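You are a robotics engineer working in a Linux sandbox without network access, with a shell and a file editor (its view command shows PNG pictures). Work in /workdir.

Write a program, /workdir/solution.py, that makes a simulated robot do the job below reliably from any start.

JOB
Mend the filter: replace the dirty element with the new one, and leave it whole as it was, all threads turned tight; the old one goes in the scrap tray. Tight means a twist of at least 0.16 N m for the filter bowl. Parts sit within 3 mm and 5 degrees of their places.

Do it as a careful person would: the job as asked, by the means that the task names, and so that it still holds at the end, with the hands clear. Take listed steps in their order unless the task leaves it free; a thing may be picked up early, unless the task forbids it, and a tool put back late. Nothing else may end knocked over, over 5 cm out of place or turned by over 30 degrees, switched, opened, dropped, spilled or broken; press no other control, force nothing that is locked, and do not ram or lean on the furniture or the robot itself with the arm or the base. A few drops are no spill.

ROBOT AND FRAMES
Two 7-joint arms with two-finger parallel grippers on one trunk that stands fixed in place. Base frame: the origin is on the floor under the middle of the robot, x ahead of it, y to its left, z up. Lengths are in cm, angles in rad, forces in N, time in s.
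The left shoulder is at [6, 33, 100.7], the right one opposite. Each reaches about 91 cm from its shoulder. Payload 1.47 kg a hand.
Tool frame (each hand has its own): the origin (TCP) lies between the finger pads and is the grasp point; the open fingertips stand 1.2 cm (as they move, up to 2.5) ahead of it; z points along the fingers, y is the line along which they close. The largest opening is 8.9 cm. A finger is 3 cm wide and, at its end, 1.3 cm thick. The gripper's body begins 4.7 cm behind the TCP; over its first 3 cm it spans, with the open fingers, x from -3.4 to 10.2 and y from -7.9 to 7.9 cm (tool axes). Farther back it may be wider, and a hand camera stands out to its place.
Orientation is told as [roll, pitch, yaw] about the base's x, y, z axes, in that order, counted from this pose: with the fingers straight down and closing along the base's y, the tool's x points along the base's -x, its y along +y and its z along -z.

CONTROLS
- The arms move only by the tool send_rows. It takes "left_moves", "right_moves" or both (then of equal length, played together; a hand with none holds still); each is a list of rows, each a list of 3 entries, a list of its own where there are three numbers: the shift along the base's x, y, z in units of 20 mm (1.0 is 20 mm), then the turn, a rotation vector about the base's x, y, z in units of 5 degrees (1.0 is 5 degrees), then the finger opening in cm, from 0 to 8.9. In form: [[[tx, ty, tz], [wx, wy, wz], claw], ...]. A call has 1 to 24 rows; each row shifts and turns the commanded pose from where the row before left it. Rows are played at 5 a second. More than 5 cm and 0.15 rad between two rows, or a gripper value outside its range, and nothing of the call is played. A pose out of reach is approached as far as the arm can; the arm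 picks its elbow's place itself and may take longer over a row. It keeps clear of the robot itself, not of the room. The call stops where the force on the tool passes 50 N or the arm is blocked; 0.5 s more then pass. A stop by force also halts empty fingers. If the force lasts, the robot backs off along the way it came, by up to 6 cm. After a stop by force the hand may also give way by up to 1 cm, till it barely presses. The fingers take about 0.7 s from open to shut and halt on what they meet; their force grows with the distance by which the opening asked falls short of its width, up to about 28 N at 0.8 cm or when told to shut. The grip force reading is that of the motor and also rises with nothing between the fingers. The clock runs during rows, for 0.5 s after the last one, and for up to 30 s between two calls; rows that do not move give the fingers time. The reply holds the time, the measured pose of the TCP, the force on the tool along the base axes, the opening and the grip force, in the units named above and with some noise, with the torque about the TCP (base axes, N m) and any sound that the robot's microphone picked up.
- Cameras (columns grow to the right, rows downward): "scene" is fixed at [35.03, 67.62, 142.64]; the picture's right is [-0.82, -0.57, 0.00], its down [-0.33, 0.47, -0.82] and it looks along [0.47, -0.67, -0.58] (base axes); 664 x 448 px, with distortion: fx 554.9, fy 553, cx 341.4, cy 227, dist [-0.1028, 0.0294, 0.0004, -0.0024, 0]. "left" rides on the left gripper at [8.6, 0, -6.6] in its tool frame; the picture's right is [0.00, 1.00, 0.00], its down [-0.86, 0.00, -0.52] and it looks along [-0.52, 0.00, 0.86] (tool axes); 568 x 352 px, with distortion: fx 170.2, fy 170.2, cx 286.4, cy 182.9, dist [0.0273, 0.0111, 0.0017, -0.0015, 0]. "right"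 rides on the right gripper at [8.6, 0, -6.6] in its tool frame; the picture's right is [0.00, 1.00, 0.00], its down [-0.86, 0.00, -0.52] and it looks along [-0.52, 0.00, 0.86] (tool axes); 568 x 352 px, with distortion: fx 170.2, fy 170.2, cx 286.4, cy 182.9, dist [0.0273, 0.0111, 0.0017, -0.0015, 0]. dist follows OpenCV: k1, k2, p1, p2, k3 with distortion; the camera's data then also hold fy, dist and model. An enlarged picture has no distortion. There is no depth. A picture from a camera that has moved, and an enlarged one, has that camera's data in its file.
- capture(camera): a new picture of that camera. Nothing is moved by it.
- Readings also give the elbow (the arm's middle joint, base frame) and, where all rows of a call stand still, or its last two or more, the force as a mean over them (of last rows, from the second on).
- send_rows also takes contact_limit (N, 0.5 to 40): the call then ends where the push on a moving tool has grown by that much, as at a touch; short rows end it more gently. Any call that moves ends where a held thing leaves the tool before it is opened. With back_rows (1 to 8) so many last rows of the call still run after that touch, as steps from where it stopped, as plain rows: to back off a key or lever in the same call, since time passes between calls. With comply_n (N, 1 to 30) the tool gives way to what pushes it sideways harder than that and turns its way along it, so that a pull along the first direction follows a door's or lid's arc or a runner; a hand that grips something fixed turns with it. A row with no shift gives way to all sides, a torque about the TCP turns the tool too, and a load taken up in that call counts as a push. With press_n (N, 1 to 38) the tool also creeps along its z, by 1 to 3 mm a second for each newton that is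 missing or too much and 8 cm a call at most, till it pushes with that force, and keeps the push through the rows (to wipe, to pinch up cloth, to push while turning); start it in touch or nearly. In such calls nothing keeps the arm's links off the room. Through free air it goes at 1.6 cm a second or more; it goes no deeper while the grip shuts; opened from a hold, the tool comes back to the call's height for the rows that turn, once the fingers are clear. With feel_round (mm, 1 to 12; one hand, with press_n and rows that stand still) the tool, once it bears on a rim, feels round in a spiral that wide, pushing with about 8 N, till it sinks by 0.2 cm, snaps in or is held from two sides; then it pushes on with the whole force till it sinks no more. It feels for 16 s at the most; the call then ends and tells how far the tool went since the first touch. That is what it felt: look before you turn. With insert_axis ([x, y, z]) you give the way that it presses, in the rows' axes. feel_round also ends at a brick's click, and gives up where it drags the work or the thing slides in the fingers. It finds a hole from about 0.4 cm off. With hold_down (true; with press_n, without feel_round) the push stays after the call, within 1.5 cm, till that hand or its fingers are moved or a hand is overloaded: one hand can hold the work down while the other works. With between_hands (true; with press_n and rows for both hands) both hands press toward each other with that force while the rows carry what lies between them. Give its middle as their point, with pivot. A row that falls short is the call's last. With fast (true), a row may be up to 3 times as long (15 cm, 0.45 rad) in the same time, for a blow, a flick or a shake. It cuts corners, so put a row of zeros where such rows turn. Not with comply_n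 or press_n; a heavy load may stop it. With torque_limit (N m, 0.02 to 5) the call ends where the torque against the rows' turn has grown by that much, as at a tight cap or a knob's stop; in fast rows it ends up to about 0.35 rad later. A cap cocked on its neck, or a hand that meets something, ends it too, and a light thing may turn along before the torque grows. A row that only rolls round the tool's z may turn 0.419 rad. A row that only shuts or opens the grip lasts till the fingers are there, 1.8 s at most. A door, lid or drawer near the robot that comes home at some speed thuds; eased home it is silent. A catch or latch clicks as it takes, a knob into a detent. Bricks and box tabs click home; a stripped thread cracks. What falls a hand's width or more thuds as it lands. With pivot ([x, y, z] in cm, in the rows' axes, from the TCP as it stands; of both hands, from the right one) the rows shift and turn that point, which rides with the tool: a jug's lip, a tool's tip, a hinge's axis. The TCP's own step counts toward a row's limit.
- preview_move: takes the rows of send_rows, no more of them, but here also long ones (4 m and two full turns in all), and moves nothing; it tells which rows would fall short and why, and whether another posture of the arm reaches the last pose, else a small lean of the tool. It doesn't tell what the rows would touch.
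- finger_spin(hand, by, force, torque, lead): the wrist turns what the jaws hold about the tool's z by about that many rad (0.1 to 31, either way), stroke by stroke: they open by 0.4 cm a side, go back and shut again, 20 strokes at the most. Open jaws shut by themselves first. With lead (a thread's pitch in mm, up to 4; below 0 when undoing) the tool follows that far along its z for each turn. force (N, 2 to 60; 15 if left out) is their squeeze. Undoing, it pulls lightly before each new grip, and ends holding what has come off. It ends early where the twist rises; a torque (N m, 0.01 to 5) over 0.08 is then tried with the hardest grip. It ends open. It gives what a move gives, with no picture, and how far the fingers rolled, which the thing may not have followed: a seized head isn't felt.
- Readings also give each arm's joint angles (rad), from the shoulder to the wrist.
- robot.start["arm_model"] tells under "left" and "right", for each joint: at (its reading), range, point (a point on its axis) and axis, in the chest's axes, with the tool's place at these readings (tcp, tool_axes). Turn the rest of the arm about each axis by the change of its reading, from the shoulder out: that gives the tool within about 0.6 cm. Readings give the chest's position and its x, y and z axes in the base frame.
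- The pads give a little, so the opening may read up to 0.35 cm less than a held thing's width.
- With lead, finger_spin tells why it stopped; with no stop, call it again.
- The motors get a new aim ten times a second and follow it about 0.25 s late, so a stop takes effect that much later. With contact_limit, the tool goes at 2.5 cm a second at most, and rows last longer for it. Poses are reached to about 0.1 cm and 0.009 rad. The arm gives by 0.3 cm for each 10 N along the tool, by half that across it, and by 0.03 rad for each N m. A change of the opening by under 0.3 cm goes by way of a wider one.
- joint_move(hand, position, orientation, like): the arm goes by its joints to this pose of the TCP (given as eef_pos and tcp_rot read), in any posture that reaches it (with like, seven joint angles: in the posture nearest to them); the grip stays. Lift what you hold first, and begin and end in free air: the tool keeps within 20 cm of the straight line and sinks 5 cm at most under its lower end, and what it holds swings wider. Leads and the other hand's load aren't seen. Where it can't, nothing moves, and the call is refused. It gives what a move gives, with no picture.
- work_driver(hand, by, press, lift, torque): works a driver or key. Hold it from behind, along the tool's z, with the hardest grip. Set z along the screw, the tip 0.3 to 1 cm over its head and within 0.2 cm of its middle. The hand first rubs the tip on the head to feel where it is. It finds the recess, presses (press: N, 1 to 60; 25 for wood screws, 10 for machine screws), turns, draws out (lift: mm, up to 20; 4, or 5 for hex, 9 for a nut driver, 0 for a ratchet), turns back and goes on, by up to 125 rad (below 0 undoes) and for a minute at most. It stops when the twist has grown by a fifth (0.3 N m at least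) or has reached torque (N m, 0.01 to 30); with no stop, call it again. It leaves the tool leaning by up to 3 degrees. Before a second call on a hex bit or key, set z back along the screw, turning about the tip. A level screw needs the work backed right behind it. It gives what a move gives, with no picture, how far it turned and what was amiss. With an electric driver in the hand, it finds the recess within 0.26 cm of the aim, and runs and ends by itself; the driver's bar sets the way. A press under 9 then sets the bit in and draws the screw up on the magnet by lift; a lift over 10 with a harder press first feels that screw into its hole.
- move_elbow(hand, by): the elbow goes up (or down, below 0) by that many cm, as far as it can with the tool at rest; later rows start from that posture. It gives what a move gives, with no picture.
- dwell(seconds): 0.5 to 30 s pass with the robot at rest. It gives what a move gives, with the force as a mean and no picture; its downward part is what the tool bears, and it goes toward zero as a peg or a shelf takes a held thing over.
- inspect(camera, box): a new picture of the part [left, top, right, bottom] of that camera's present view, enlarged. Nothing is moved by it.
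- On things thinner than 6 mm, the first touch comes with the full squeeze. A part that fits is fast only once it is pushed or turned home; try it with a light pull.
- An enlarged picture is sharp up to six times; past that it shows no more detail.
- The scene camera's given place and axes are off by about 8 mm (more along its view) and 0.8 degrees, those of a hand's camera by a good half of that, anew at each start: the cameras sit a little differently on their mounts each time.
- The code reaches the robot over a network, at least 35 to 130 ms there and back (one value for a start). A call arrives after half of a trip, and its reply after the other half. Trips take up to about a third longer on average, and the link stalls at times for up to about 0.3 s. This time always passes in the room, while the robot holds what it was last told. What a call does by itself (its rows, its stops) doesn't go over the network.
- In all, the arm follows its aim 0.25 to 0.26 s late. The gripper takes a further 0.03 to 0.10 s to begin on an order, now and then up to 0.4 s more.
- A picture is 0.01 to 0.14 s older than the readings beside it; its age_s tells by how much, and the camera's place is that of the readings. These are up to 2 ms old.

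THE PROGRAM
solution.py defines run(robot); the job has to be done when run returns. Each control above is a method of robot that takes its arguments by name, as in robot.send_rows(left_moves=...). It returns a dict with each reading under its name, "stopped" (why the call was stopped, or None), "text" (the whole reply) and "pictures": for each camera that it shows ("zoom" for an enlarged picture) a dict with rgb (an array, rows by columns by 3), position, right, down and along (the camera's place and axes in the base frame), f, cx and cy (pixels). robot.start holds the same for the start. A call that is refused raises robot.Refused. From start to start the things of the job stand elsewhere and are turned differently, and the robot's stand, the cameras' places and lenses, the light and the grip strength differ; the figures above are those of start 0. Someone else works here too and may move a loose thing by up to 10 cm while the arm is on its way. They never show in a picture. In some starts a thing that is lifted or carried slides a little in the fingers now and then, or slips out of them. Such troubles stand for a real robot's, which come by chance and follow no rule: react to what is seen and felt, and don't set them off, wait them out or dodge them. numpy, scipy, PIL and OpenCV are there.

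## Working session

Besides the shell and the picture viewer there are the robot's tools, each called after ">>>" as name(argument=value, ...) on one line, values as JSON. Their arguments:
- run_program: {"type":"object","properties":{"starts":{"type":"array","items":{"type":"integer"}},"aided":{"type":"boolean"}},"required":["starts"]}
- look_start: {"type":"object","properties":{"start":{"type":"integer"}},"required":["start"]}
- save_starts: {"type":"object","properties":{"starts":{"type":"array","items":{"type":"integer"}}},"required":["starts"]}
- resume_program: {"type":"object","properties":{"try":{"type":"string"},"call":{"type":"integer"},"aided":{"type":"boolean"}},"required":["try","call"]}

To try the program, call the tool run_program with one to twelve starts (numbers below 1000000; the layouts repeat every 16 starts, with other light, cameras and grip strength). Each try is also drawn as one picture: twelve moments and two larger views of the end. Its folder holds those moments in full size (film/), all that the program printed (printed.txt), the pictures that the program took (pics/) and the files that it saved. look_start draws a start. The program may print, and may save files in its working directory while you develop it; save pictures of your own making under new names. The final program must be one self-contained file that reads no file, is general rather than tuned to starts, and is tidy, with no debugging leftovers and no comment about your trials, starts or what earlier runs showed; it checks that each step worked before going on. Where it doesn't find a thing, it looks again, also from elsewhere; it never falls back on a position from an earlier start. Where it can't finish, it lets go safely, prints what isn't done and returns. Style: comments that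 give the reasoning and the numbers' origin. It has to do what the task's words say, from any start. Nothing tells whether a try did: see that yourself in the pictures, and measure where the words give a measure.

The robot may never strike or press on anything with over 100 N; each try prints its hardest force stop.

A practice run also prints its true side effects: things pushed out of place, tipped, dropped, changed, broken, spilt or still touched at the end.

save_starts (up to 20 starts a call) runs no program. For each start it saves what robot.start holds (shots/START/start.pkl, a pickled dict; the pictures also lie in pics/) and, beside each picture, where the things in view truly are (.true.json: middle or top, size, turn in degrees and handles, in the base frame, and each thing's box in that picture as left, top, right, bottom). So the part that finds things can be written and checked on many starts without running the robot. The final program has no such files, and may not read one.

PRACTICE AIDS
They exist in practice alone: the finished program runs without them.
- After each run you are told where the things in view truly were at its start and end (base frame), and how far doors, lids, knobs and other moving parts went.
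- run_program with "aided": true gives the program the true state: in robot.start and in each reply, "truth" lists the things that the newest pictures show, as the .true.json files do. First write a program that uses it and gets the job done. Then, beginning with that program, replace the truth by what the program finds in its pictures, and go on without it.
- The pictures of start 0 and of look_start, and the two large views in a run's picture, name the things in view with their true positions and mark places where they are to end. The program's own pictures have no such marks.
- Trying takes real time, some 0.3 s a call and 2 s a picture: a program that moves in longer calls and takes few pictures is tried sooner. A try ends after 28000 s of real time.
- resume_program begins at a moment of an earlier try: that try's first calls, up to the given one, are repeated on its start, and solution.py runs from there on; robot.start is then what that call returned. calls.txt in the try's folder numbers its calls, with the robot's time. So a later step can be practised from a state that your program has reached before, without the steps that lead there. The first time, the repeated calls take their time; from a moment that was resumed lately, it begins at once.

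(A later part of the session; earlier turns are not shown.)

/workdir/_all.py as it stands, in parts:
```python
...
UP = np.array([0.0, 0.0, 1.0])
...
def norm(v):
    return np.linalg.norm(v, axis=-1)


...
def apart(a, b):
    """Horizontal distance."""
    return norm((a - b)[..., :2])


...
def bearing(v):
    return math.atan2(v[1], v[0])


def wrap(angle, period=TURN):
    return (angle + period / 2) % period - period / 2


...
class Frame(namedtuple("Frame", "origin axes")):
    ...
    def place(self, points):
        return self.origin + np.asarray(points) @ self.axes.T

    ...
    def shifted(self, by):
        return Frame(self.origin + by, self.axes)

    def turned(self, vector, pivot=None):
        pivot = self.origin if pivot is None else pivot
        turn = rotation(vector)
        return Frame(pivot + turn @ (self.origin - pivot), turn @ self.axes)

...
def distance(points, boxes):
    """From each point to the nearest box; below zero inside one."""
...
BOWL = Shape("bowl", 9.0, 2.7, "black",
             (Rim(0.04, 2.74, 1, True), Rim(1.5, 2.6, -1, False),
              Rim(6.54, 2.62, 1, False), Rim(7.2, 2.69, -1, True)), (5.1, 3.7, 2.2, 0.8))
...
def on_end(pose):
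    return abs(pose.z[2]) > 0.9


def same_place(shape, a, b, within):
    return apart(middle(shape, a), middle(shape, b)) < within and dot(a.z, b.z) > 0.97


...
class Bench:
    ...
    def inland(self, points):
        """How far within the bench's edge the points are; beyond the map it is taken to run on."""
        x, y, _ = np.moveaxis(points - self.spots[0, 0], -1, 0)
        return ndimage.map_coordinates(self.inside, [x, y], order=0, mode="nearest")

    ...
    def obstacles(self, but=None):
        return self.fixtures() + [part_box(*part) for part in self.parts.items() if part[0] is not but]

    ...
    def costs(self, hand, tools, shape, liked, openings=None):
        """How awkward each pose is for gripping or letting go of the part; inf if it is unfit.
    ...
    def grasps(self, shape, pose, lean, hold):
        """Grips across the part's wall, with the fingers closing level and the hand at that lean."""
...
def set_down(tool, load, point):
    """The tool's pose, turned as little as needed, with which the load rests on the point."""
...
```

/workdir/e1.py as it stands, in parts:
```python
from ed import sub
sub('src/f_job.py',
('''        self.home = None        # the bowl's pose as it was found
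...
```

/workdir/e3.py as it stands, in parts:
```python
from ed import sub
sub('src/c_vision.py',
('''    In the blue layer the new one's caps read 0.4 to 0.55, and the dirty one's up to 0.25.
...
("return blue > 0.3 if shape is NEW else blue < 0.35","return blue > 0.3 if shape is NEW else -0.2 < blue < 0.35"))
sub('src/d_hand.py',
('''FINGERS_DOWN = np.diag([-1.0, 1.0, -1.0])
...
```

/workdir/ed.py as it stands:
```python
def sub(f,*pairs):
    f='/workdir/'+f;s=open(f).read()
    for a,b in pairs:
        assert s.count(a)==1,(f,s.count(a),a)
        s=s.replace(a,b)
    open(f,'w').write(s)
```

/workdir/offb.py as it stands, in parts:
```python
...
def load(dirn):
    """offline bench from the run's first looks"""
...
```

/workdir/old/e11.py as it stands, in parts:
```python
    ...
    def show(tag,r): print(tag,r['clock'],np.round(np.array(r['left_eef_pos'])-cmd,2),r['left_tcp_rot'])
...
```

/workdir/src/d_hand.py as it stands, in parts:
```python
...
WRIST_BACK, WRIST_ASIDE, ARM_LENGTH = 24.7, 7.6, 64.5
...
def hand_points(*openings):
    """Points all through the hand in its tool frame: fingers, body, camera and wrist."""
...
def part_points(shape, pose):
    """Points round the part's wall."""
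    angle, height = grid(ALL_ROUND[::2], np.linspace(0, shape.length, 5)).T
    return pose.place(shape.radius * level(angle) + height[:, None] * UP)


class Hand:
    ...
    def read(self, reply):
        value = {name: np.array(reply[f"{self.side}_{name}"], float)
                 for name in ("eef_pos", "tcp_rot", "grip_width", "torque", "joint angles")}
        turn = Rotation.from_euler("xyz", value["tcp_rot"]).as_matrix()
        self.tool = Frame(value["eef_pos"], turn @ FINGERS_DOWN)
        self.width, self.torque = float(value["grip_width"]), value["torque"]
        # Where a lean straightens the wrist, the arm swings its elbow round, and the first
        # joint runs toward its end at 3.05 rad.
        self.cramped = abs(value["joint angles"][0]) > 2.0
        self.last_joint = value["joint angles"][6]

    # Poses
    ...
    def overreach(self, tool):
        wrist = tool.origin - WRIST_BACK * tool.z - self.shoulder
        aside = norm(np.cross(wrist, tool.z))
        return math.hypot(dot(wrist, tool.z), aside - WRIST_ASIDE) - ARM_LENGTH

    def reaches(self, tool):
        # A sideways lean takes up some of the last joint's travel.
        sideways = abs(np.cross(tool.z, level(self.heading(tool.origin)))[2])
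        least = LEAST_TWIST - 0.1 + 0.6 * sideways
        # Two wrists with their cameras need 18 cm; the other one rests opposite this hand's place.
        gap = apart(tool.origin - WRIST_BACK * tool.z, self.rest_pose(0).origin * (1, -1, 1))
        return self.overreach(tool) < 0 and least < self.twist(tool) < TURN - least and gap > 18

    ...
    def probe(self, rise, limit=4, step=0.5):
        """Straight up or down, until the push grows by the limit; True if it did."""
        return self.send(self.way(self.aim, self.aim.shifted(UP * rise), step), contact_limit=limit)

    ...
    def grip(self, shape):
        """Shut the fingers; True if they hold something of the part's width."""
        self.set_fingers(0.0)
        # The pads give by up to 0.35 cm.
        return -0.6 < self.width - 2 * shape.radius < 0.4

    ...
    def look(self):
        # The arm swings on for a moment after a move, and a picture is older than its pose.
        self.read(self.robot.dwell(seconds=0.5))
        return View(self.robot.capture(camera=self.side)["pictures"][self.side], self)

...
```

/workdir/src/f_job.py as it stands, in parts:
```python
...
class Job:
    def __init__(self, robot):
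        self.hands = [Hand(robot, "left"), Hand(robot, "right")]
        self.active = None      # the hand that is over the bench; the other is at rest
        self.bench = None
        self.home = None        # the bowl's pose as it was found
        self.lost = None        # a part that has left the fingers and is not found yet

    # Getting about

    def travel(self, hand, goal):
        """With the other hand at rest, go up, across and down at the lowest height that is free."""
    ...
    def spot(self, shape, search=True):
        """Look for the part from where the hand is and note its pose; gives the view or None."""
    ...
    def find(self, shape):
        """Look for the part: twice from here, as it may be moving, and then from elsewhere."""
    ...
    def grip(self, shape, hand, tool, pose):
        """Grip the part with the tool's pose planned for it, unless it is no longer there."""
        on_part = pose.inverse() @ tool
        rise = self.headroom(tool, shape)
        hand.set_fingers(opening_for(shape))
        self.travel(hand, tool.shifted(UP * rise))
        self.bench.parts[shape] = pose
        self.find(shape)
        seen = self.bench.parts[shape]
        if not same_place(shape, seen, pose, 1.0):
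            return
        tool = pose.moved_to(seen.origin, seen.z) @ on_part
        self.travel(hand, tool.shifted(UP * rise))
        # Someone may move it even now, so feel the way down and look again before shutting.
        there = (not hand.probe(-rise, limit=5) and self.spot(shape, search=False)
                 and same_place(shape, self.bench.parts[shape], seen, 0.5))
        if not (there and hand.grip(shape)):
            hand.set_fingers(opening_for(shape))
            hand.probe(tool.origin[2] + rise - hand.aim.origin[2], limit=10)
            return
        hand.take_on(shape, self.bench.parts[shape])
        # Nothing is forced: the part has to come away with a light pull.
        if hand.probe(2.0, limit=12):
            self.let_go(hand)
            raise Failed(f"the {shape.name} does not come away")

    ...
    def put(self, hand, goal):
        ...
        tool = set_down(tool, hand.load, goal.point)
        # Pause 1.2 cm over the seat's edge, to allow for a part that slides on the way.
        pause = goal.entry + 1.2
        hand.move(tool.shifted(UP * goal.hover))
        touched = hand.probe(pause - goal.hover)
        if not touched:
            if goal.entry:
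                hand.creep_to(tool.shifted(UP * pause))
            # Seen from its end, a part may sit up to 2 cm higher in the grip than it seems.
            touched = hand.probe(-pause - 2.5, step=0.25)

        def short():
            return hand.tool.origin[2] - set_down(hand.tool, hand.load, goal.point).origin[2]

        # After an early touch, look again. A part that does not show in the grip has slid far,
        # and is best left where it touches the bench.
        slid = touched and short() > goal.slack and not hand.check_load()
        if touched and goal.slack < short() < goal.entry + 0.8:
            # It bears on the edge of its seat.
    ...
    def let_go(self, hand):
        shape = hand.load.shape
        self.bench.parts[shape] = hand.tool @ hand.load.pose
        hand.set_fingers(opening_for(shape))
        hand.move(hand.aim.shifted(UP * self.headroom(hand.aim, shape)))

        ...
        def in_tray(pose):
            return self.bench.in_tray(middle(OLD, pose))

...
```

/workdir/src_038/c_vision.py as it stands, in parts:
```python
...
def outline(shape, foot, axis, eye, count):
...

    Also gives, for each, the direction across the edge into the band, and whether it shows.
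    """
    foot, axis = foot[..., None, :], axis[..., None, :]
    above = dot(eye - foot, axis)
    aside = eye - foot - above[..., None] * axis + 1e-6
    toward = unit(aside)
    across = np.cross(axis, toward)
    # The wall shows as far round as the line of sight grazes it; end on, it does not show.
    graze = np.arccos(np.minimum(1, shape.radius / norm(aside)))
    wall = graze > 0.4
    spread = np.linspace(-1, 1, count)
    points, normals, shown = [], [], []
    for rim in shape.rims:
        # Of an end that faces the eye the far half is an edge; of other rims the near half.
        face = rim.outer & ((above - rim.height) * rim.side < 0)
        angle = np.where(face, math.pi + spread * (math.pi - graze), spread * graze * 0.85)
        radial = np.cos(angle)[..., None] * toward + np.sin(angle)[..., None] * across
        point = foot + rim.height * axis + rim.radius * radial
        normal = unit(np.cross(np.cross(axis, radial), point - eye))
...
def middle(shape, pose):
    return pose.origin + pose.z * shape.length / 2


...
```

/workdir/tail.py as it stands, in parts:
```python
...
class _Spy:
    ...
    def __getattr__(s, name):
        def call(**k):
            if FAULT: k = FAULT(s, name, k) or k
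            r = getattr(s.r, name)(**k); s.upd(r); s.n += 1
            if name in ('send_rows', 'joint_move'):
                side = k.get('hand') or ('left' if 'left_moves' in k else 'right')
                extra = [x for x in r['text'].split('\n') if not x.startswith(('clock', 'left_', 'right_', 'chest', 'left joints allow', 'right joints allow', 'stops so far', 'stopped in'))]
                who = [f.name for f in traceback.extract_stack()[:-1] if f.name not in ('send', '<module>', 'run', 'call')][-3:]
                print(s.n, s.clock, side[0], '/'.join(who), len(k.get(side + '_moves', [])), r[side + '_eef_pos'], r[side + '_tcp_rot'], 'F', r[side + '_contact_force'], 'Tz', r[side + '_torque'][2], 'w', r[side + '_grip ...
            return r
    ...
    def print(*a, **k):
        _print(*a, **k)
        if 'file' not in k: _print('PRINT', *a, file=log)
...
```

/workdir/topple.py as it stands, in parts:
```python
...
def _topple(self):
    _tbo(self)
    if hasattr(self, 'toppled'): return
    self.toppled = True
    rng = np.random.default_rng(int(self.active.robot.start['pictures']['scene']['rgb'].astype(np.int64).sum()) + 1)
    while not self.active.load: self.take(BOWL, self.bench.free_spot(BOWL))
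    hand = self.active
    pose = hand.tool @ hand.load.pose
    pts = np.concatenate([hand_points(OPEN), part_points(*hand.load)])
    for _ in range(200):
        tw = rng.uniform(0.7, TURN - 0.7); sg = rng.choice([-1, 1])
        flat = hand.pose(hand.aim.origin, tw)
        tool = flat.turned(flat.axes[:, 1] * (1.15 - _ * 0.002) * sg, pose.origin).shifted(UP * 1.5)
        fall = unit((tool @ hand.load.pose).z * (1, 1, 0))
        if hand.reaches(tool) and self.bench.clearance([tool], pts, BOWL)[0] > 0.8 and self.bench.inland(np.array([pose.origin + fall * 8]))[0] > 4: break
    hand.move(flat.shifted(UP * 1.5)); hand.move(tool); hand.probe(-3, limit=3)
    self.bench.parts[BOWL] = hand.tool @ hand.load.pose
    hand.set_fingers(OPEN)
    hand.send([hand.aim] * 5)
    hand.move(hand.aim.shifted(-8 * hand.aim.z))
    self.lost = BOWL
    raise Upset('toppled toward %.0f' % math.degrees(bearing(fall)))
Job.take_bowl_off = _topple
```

```bash
cd /workdir && python3 - <<'E'
from ed import sub
sub('src/c_vision.py',
("""    # The wall shows as far round as the line of sight grazes it; end on, it does not show.
    graze = np.arccos(np.minimum(1, shape.radius / norm(aside)))
    wall = graze > 0.4
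""","""    # The wall shows as far round as the line of sight grazes it. Nearly end on it is a sliver,
    # in which the rims cannot be told apart.
    graze = np.arccos(np.minimum(1, shape.radius / norm(aside)))
    wall = graze > 0.75
"""))
sub('src/d_hand.py',
("""        # Where a lean straightens the wrist, the arm swings its elbow round, and the first
        # joint runs toward its end at 3.05 rad.
        self.cramped = abs(value["joint angles"][0]) > 2.0
        self.last_joint = value["joint angles"][6]
""","""        first, _, _, elbow, forearm, wrist, self.last_joint = value["joint angles"]
        # Where a lean straightens the wrist, the arm swings its elbow round or turns its forearm
        # over, and those joints run toward their ends at 3.05 rad.
        self.cramped = max(abs(first), abs(forearm)) > 2.0
        # With the arm nearly straight and the wrist bent backward, its offset shortens the reach.
        self.offset = WRIST_ASIDE if elbow < 1.0 and wrist < -0.5 else -WRIST_ASIDE
"""),
("aside - WRIST_ASIDE) - ARM_LENGTH","aside + self.offset) - ARM_LENGTH"))
sub('src/f_job.py',
("""        self.lost = None        # a part that has left the fingers and is not found yet
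""","""        self.lost = None        # a part that has left the fingers and is not found yet
        self.missed = None      # the part's pose at the last grip that came to nothing
"""),
("""        # Someone may move it even now, so feel the way down and look again before shutting.
        there = (not hand.probe(-rise, limit=5) and self.spot(shape, search=False)
                 and same_place(shape, self.bench.parts[shape], seen, 0.5))
        if not (there and hand.grip(shape)):
""","""        # Someone may move it even now, so feel the way down and look again before shutting. Seen
        # from its end it may not show; if it has stayed put since such a try, the grip has to tell.
        stayed = self.missed and same_place(shape, self.missed, seen, 0.5)
        there = (not hand.probe(-rise, limit=5) and (self.spot(shape, search=False) or stayed)
                 and same_place(shape, self.bench.parts[shape], seen, 0.5))
        if not (there and hand.grip(shape)):
            self.missed = seen
"""),
("""            # Seen from its end, a part may sit up to 2 cm higher in the grip than it seems.
            touched = hand.probe(-pause - 2.5, step=0.25)
""","""            # Seen from its end, a part may sit up to 4 cm higher in the grip than it seems.
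            touched = hand.probe(-pause - 4.5, step=0.25)
"""))
E
cat > lay.py <<'E'

# ======== development: after toppling, lay the bowl with its cap away from the robot ========
_tbo2 = Job.take_bowl_off
def _lay(self):
    if hasattr(self, 'tipped') and not hasattr(self, 'laid'):
        rng = np.random.default_rng(int(self.active.robot.start['pictures']['scene']['rgb'].astype(np.int64).sum()) + 2)
        b = self.bench
        for _ in range(4):
            if self.active.load or on_end(b.parts[BOWL]): break
            pose = b.parts[BOWL]
            opts = [(b.costs(h, [t], BOWL, math.pi)[0], k, h, t) for h in self.hands for k, t in enumerate(b.grasps(BOWL, pose, 0.0, 4.5))]
            c, _, h, t = min(opts, key=lambda o: o[0])
            if c == np.inf: break
            self.grip(BOWL, h, t, pose)
        self.laid = True
        hand = self.active
        if hand.load:
            pts = np.concatenate([hand_points(7.2), part_points(*hand.load)])
            for i in range(3000):
                point = b.machine.origin * (1, 1, 0) + (rng.uniform(-15, 4), rng.uniform(-14, 22), b.height)
                tool = set_down(hand.aim, hand.load, point)
                ang = wrap(rng.uniform(-1, 1) * (0.9 + i / 1500) - bearing((tool @ hand.load.pose).z))
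                tool = tool.turned(UP * ang, point)
                if hand.reaches(tool) and distance(tool.place(pts), b.obstacles(BOWL)).min() > 1.0 and not b.in_tray(point) and b.inland(point[None])[0] > 5: break
            self.travel(hand, tool.shifted(UP * 2)); hand.probe(-3, step=0.25)
            self.let_go(hand); self.find(BOWL)
            print('laid', middle(BOWL, b.parts[BOWL]).round(1), round(math.degrees(bearing(b.parts[BOWL].z))))
    _tbo2(self)
Job.take_bowl_off = _lay
E
python3 - <<'E'
from ed import sub
sub('topple.py',("    self.lost = BOWL\n","    self.lost = BOWL; self.tipped = True\n"),("[0] > 0.8 and","[0] > 2.5 and"))
sub('tail.py',("for i in (0, 4, 5, 6)]","for i in (0, 4, 5, 6, 3)]"))
E
./build.sh topple.py lay.py tail.py
```

```text
1709 solution.py
```

>>> run_program(starts=[25,26,30,17,19,22,32,34,42,44,46,48], aided=true)

```text
start 25: the program ran to its end; ended at 447 s after 317 calls; force stops 0; side effects: none; picture: runs/041_start25/film.png
truly, at the start (base frame, cm): element middle [77.0, 27.3, 76.5], turned -43.0 degrees; filter bowl middle [68.5, 4.0, 83.0], turned -90.0 degrees; dirty element middle [68.5, 4.0, 82.0], turned -90.0 degrees; filter scrap top [61.8, -16.1, 74.4], turned -93.0 degrees; plastic cup middle [35.0, 78.0, 90.8], turned -81.0 degrees; plastic cup middle [22.0, 78.0, 90.8], turned -90.0 degrees; cup stack middle [35.0, 78.0, 87.7], turned -81.0 degrees; cup stack middle [22.0, 78.0, 87.7], turned -90.0 degrees; plastic cup middle [35.0, 91.0, 90.8], turned -63.0 degrees; cup stack middle [35.0, 91.0, 87.7], turned -63.0 degrees; cup stack middle [22.0, 91.0, 87.7], turned -72.0 degrees; duct tape middle [55.0, 85.0, 82.4], turned 0.0 degrees; scrap tray middle [61.8, -16.1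, 75.7], turned -93.0 degrees
truly, at the end (base frame, cm): element middle [68.5, 4.0, 82.0], turned -15.0 degrees; filter bowl middle [68.5, 4.0, 83.0], turned -90.0 degrees; dirty element middle [61.9, -16.1, 76.9], turned -115.0 degrees; filter scrap top [61.8, -16.1, 74.4], turned -93.0 degrees; scrap tray middle [61.8, -16.1, 75.7], turned -93.0 degrees
done: find the parts
toppled toward 143
laid [60.6 17.5 76.8] 3
done: take the bowl off
done: put the dirty element in the scrap tray
done: fit the new element
the bowl's last steps took 0.21 N m
done: screw the bowl on tight

start 26: the program ran to its end; ended at 538 s after 361 calls; force stops 0; side effects: none; picture: runs/041_start26/film.png
truly, at the start (base frame, cm): element middle [76.3, 25.6, 76.5], turned 71.0 degrees; filter bowl middle [68.5, 14.0, 83.0], turned -90.0 degrees; dirty element middle [68.5, 14.0, 82.0], turned -90.0 degrees; filter scrap top [67.9, -13.8, 74.4], turned -107.0 degrees; scrap tray middle [67.9, -13.8, 75.7], turned -107.0 degrees
truly, at the end (base frame, cm): element middle [68.5, 13.9, 82.0], turned 72.0 degrees; filter bowl middle [68.5, 14.0, 83.0], turned -90.0 degrees; dirty element middle [68.2, -13.9, 76.9], turned -150.0 degrees; filter scrap top [68.0, -13.8, 74.4], turned -107.0 degrees; scrap tray middle [68.0, -13.8, 75.7], turned -107.0 degrees
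done: find the parts
toppled toward -165
laid [59.6  3.3 76.7] -26
done: take the bowl off
done: put the dirty element in the scrap tray
done: fit the new element
the bowl's last steps took 0.22 N m
done: screw the bowl on tight

start 30: the program ran to its end; ended at 730 s after 496 calls; force stops 0; side effects: none; picture: runs/041_start30/film.png
truly, at the start (base frame, cm): element middle [65.1, 22.5, 76.5], turned -65.0 degrees; filter bowl middle [68.5, 4.0, 83.0], turned -90.0 degrees; dirty element middle [68.5, 4.0, 82.0], turned -90.0 degrees; filter scrap top [63.1, -25.6, 74.4], turned -88.0 degrees; scrap tray middle [63.1, -25.6, 75.7], turned -88.0 degrees
truly, at the end (base frame, cm): element middle [68.5, 4.0, 82.0], turned -76.0 degrees; filter bowl middle [68.5, 4.0, 83.0], turned -91.0 degrees; dirty element middle [62.8, -25.7, 76.9], turned -112.0 degrees; filter scrap top [63.1, -25.6, 74.4], turned -88.0 degrees; scrap tray middle [63.1, -25.6, 75.7], turned -88.0 degrees
done: find the parts
the bowl has left the fingers
toppled toward 156
laid [56.4  1.3 76.7] 22
the bowl has left the fingers
the bowl has left the fingers
done: take the bowl off
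done: put the dirty element in the scrap tray
done: fit the new element
the bowl's last steps took 0.23 N m
done: screw the bowl on tight

start 17: the program ran to its end; ended at 497 s after 349 calls; force stops 0; side effects: none; picture: runs/041_start17/film.png
truly, at the start (base frame, cm): element middle [69.8, 25.3, 76.5], turned -150.0 degrees; filter bowl middle [68.5, 14.0, 83.0], turned -90.0 degrees; dirty element middle [68.5, 14.0, 82.0], turned -90.0 degrees; filter scrap top [61.0, -12.1, 74.4], turned -73.0 degrees; scrap tray middle [61.0, -12.1, 75.7], turned -73.0 degrees
truly, at the end (base frame, cm): element middle [68.5, 14.0, 82.0], turned -105.0 degrees; filter bowl middle [68.5, 14.0, 83.0], turned -89.0 degrees; dirty element middle [61.2, -12.0, 76.9], turned -176.0 degrees; filter scrap top [61.0, -12.1, 74.4], turned -73.0 degrees; scrap tray middle [61.0, -12.1, 75.7], turned -73.0 degrees
done: find the parts
toppled toward 157
laid [57.1  4.3 76.8] 18
done: take the bowl off
done: put the dirty element in the scrap tray
done: fit the new element
the bowl's last steps took 0.22 N m
done: screw the bowl on tight

start 19: the program ran to its end; ended at 486 s after 324 calls; force stops 0; side effects: none; picture: runs/041_start19/film.png
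truly, at the start (base frame, cm): element middle [74.7, 17.4, 76.5], turned -155.0 degrees; filter bowl middle [68.5, 9.0, 83.0], turned -90.0 degrees; dirty element middle [68.5, 9.0, 82.0], turned -90.0 degrees; filter scrap top [67.0, -20.7, 74.4], turned -95.0 degrees; plastic cup middle [35.0, 83.0, 90.8], turned -81.0 degrees; plastic cup middle [22.0, 83.0, 90.8], turned -90.0 degrees; cup stack middle [35.0, 83.0, 87.7], turned -81.0 degrees; cup stack middle [22.0, 83.0, 87.7], turned -90.0 degrees; scrap tray middle [67.0, -20.7, 75.7], turned -95.0 degrees; plastic cup middle [35.0, 96.0, 90.8], turned -63.0 degrees; plastic cup middle [22.0, 96.0, 90.8], turned -72.0 degrees; cup stack middle [35.0, 96.0, 87.7], turned -63.0 degrees; cup stack middle [22.0, 96.0, 87.7], turned -72.0 degrees
truly, at the end (base frame, cm): element middle [68.5, 9.0, 82.0], turned -170.0 degrees; filter bowl middle [68.5, 9.0, 83.0], turned -87.0 degrees; dirty element middle [67.0, -20.8, 76.9], turned -135.0 degrees; filter scrap top [67.0, -20.7, 74.4], turned -95.0 degrees; scrap tray middle [67.0, -20.7, 75.7], turned -95.0 degrees
done: find the parts
toppled toward 144
laid [58.6 30.6 76.8] -37
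done: take the bowl off
done: put the dirty element in the scrap tray
done: fit the new element
the bowl's last steps took 0.22 N m
done: screw the bowl on tight

start 22: the program ran to its end; ended at 500 s after 337 calls; force stops 0; side effects: none; picture: runs/041_start22/film.png
truly, at the start (base frame, cm): element middle [70.6, 14.0, 76.5], turned 18.0 degrees; filter bowl middle [68.5, 4.0, 83.0], turned -90.0 degrees; dirty element middle [68.5, 4.0, 82.0], turned -90.0 degrees; filter scrap top [61.9, -14.6, 74.4], turned -113.0 degrees; scrap tray middle [61.9, -14.6, 75.7], turned -113.0 degrees
truly, at the end (base frame, cm): element middle [68.5, 4.1, 82.0], turned 3.0 degrees; filter bowl middle [68.5, 4.0, 83.0], turned -88.0 degrees; dirty element middle [61.8, -14.6, 76.9], turned -150.0 degrees; filter scrap top [61.9, -14.6, 74.4], turned -113.0 degrees; scrap tray middle [61.9, -14.6, 75.7], turned -113.0 degrees
done: find the parts
toppled toward 131
laid [58.3  1.4 76.7] 52
done: take the bowl off
done: put the dirty element in the scrap tray
done: fit the new element
the bowl's last steps took 0.22 N m
done: screw the bowl on tight

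start 32: the program ran to its end; ended at 444 s after 316 calls; force stops 0; side effects: none; picture: runs/041_start32/film.png
truly, at the start (base frame, cm): element middle [72.9, 20.5, 76.5], turned 51.0 degrees; filter bowl middle [68.5, 4.0, 83.0], turned -90.0 degrees; dirty element middle [68.5, 4.0, 82.0], turned -90.0 degrees; filter scrap top [62.3, -18.3, 74.4], turned -122.0 degrees; scrap tray middle [62.3, -18.3, 75.7], turned -122.0 degrees
truly, at the end (base frame, cm): element middle [68.5, 3.9, 82.0], turned -10.0 degrees; filter bowl middle [68.5, 4.0, 83.0], turned -90.0 degrees; dirty element middle [62.3, -18.4, 76.9], turned -105.0 degrees; filter scrap top [62.3, -18.3, 74.4], turned -122.0 degrees; scrap tray middle [62.3, -18.3, 75.7], turned -122.0 degrees
done: find the parts
toppled toward 172
laid [56.4 24.2 76.6] 49
done: take the bowl off
done: put the dirty element in the scrap tray
done: fit the new element
the bowl's last steps took 0.23 N m
done: screw the bowl on tight

start 34: the program ran to its end; ended at 544 s after 356 calls; force stops 0; side effects: none; picture: runs/041_start34/film.png
truly, at the start (base frame, cm): element middle [55.7, 18.1, 76.5], turned 82.0 degrees; filter bowl middle [68.5, 4.0, 83.0], turned -90.0 degrees; dirty element middle [68.5, 4.0, 82.0], turned -90.0 degrees; filter scrap top [60.8, -19.1, 74.4], turned -61.0 degrees; scrap tray middle [60.8, -19.1, 75.7], turned -61.0 degrees
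truly, at the end (base frame, cm): element middle [68.5, 4.0, 82.0], turned 48.0 degrees; filter bowl middle [68.5, 4.0, 83.0], turned -90.0 degrees; dirty element middle [60.8, -19.1, 76.9], turned 135.0 degrees; filter scrap top [60.8, -19.1, 74.4], turned -61.0 degrees; scrap tray middle [60.8, -19.1, 75.7], turned -61.0 degrees
done: find the parts
toppled toward 83
laid [54.4  1.3 76.8] 26
done: take the bowl off
done: put the dirty element in the scrap tray
done: fit the new element
the bowl's last steps took 0.23 N m
done: screw the bowl on tight

start 42: the program ran to its end; ended at 473 s after 321 calls; force stops 0; side effects: none; picture: runs/041_start42/film.png
truly, at the start (base frame, cm): element middle [76.3, 25.6, 76.5], turned 71.0 degrees; filter bowl middle [68.5, 14.0, 83.0], turned -90.0 degrees; dirty element middle [68.5, 14.0, 82.0], turned -90.0 degrees; filter scrap top [67.9, -13.8, 74.4], turned -107.0 degrees; scrap tray middle [67.9, -13.8, 75.7], turned -107.0 degrees
truly, at the end (base frame, cm): element middle [68.5, 13.9, 82.0], turned 71.0 degrees; filter bowl middle [68.5, 14.0, 83.0], turned -89.0 degrees; dirty element middle [67.9, -13.8, 76.9], turned -150.0 degrees; filter scrap top [68.0, -13.8, 74.4], turned -107.0 degrees; scrap tray middle [68.0, -13.8, 75.7], turned -107.0 degrees
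done: find the parts
toppled toward 177
laid [57.6 28.8 76.8] 42
done: take the bowl off
done: put the dirty element in the scrap tray
done: fit the new element
the bowl's last steps took 0.21 N m
done: screw the bowl on tight

start 44: the program ran to its end; ended at 532 s after 358 calls; force stops 0; side effects: none; picture: runs/041_start44/film.png
truly, at the start (base frame, cm): element middle [59.3, 27.4, 76.5], turned 110.0 degrees; filter bowl middle [68.5, 14.0, 83.0], turned -90.0 degrees; dirty element middle [68.5, 14.0, 82.0], turned -90.0 degrees; filter scrap top [70.4, -9.6, 74.4], turned -77.0 degrees
truly, at the end (base frame, cm): element middle [68.5, 13.9, 82.0], turned 170.0 degrees; filter bowl middle [68.5, 14.0, 83.0], turned -90.0 degrees; dirty element middle [70.4, -9.5, 76.9], turned -135.0 degrees; filter scrap top [70.5, -9.6, 74.4], turned -77.0 degrees
done: find the parts
toppled toward 172
laid [67.9 31.3 76.8] 20
done: take the bowl off
done: put the dirty element in the scrap tray
done: fit the new element
the bowl's last steps took 0.22 N m
done: screw the bowl on tight

start 46: the program ran to its end; ended at 518 s after 357 calls; force stops 0; side effects: none; picture: runs/041_start46/film.png
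truly, at the start (base frame, cm): element middle [65.1, 22.5, 76.5], turned -65.0 degrees; filter bowl middle [68.5, 4.0, 83.0], turned -90.0 degrees; dirty element middle [68.5, 4.0, 82.0], turned -90.0 degrees; filter scrap top [63.1, -25.6, 74.4], turned -88.0 degrees
truly, at the end (base frame, cm): element middle [68.4, 4.0, 82.0], turned -79.0 degrees; filter bowl middle [68.5, 4.0, 83.0], turned 89.0 degrees; dirty element middle [63.1, -25.4, 76.9], turned -120.0 degrees; filter scrap top [63.1, -25.6, 74.4], turned -88.0 degrees; scrap tray middle [63.1, -25.6, 75.7], turned -88.0 degrees
done: find the parts
toppled toward 176
laid [54.8 15.9 76.8] 0
done: take the bowl off
done: put the dirty element in the scrap tray
done: fit the new element
the bowl's last steps took 0.23 N m
done: screw the bowl on tight

start 48: the program ran to its end; ended at 504 s after 349 calls; force stops 0; side effects: none; picture: runs/041_start48/film.png
truly, at the start (base frame, cm): element middle [72.9, 20.5, 76.5], turned 51.0 degrees; filter bowl middle [68.5, 4.0, 83.0], turned -90.0 degrees; dirty element middle [68.5, 4.0, 82.0], turned -90.0 degrees; filter scrap top [62.3, -18.3, 74.4], turned -122.0 degrees; scrap tray middle [62.3, -18.3, 75.7], turned -122.0 degrees
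truly, at the end (base frame, cm): element middle [68.5, 4.1, 82.0], turned -10.0 degrees; filter bowl middle [68.5, 4.0, 83.0], turned -86.0 degrees; dirty element middle [62.2, -18.3, 76.9], turned -114.0 degrees; filter scrap top [62.3, -18.3, 74.4], turned -122.0 degrees; scrap tray middle [62.3, -18.3, 75.7], turned -122.0 degrees
done: find the parts
toppled toward -169
laid [59.4  8.5 76.6] 13
done: take the bowl off
done: put the dirty element in the scrap tray
done: fit the new element
the bowl's last steps took 0.23 N m
done: screw the bowl on tight
```

```bash
cd /workdir && ./build.sh && wc solution.py && python3 -m py_compile solution.py && cat build.sh && grep -n -i -E "topple|harness|trial|start [0-9]|debug|truth|earlier run" solution.py | head -30
```

```text
1600 solution.py
 1600  9507 75966 solution.py
#!/bin/bash
# build.sh [extra dev files...]
cd /workdir; cat src/*.py "$@" > solution.py; python3 -m pyflakes solution.py 2>/dev/null | head; python3 -c "import ast;ast.parse(open('solution.py').read())"; wc -l solution.py
```

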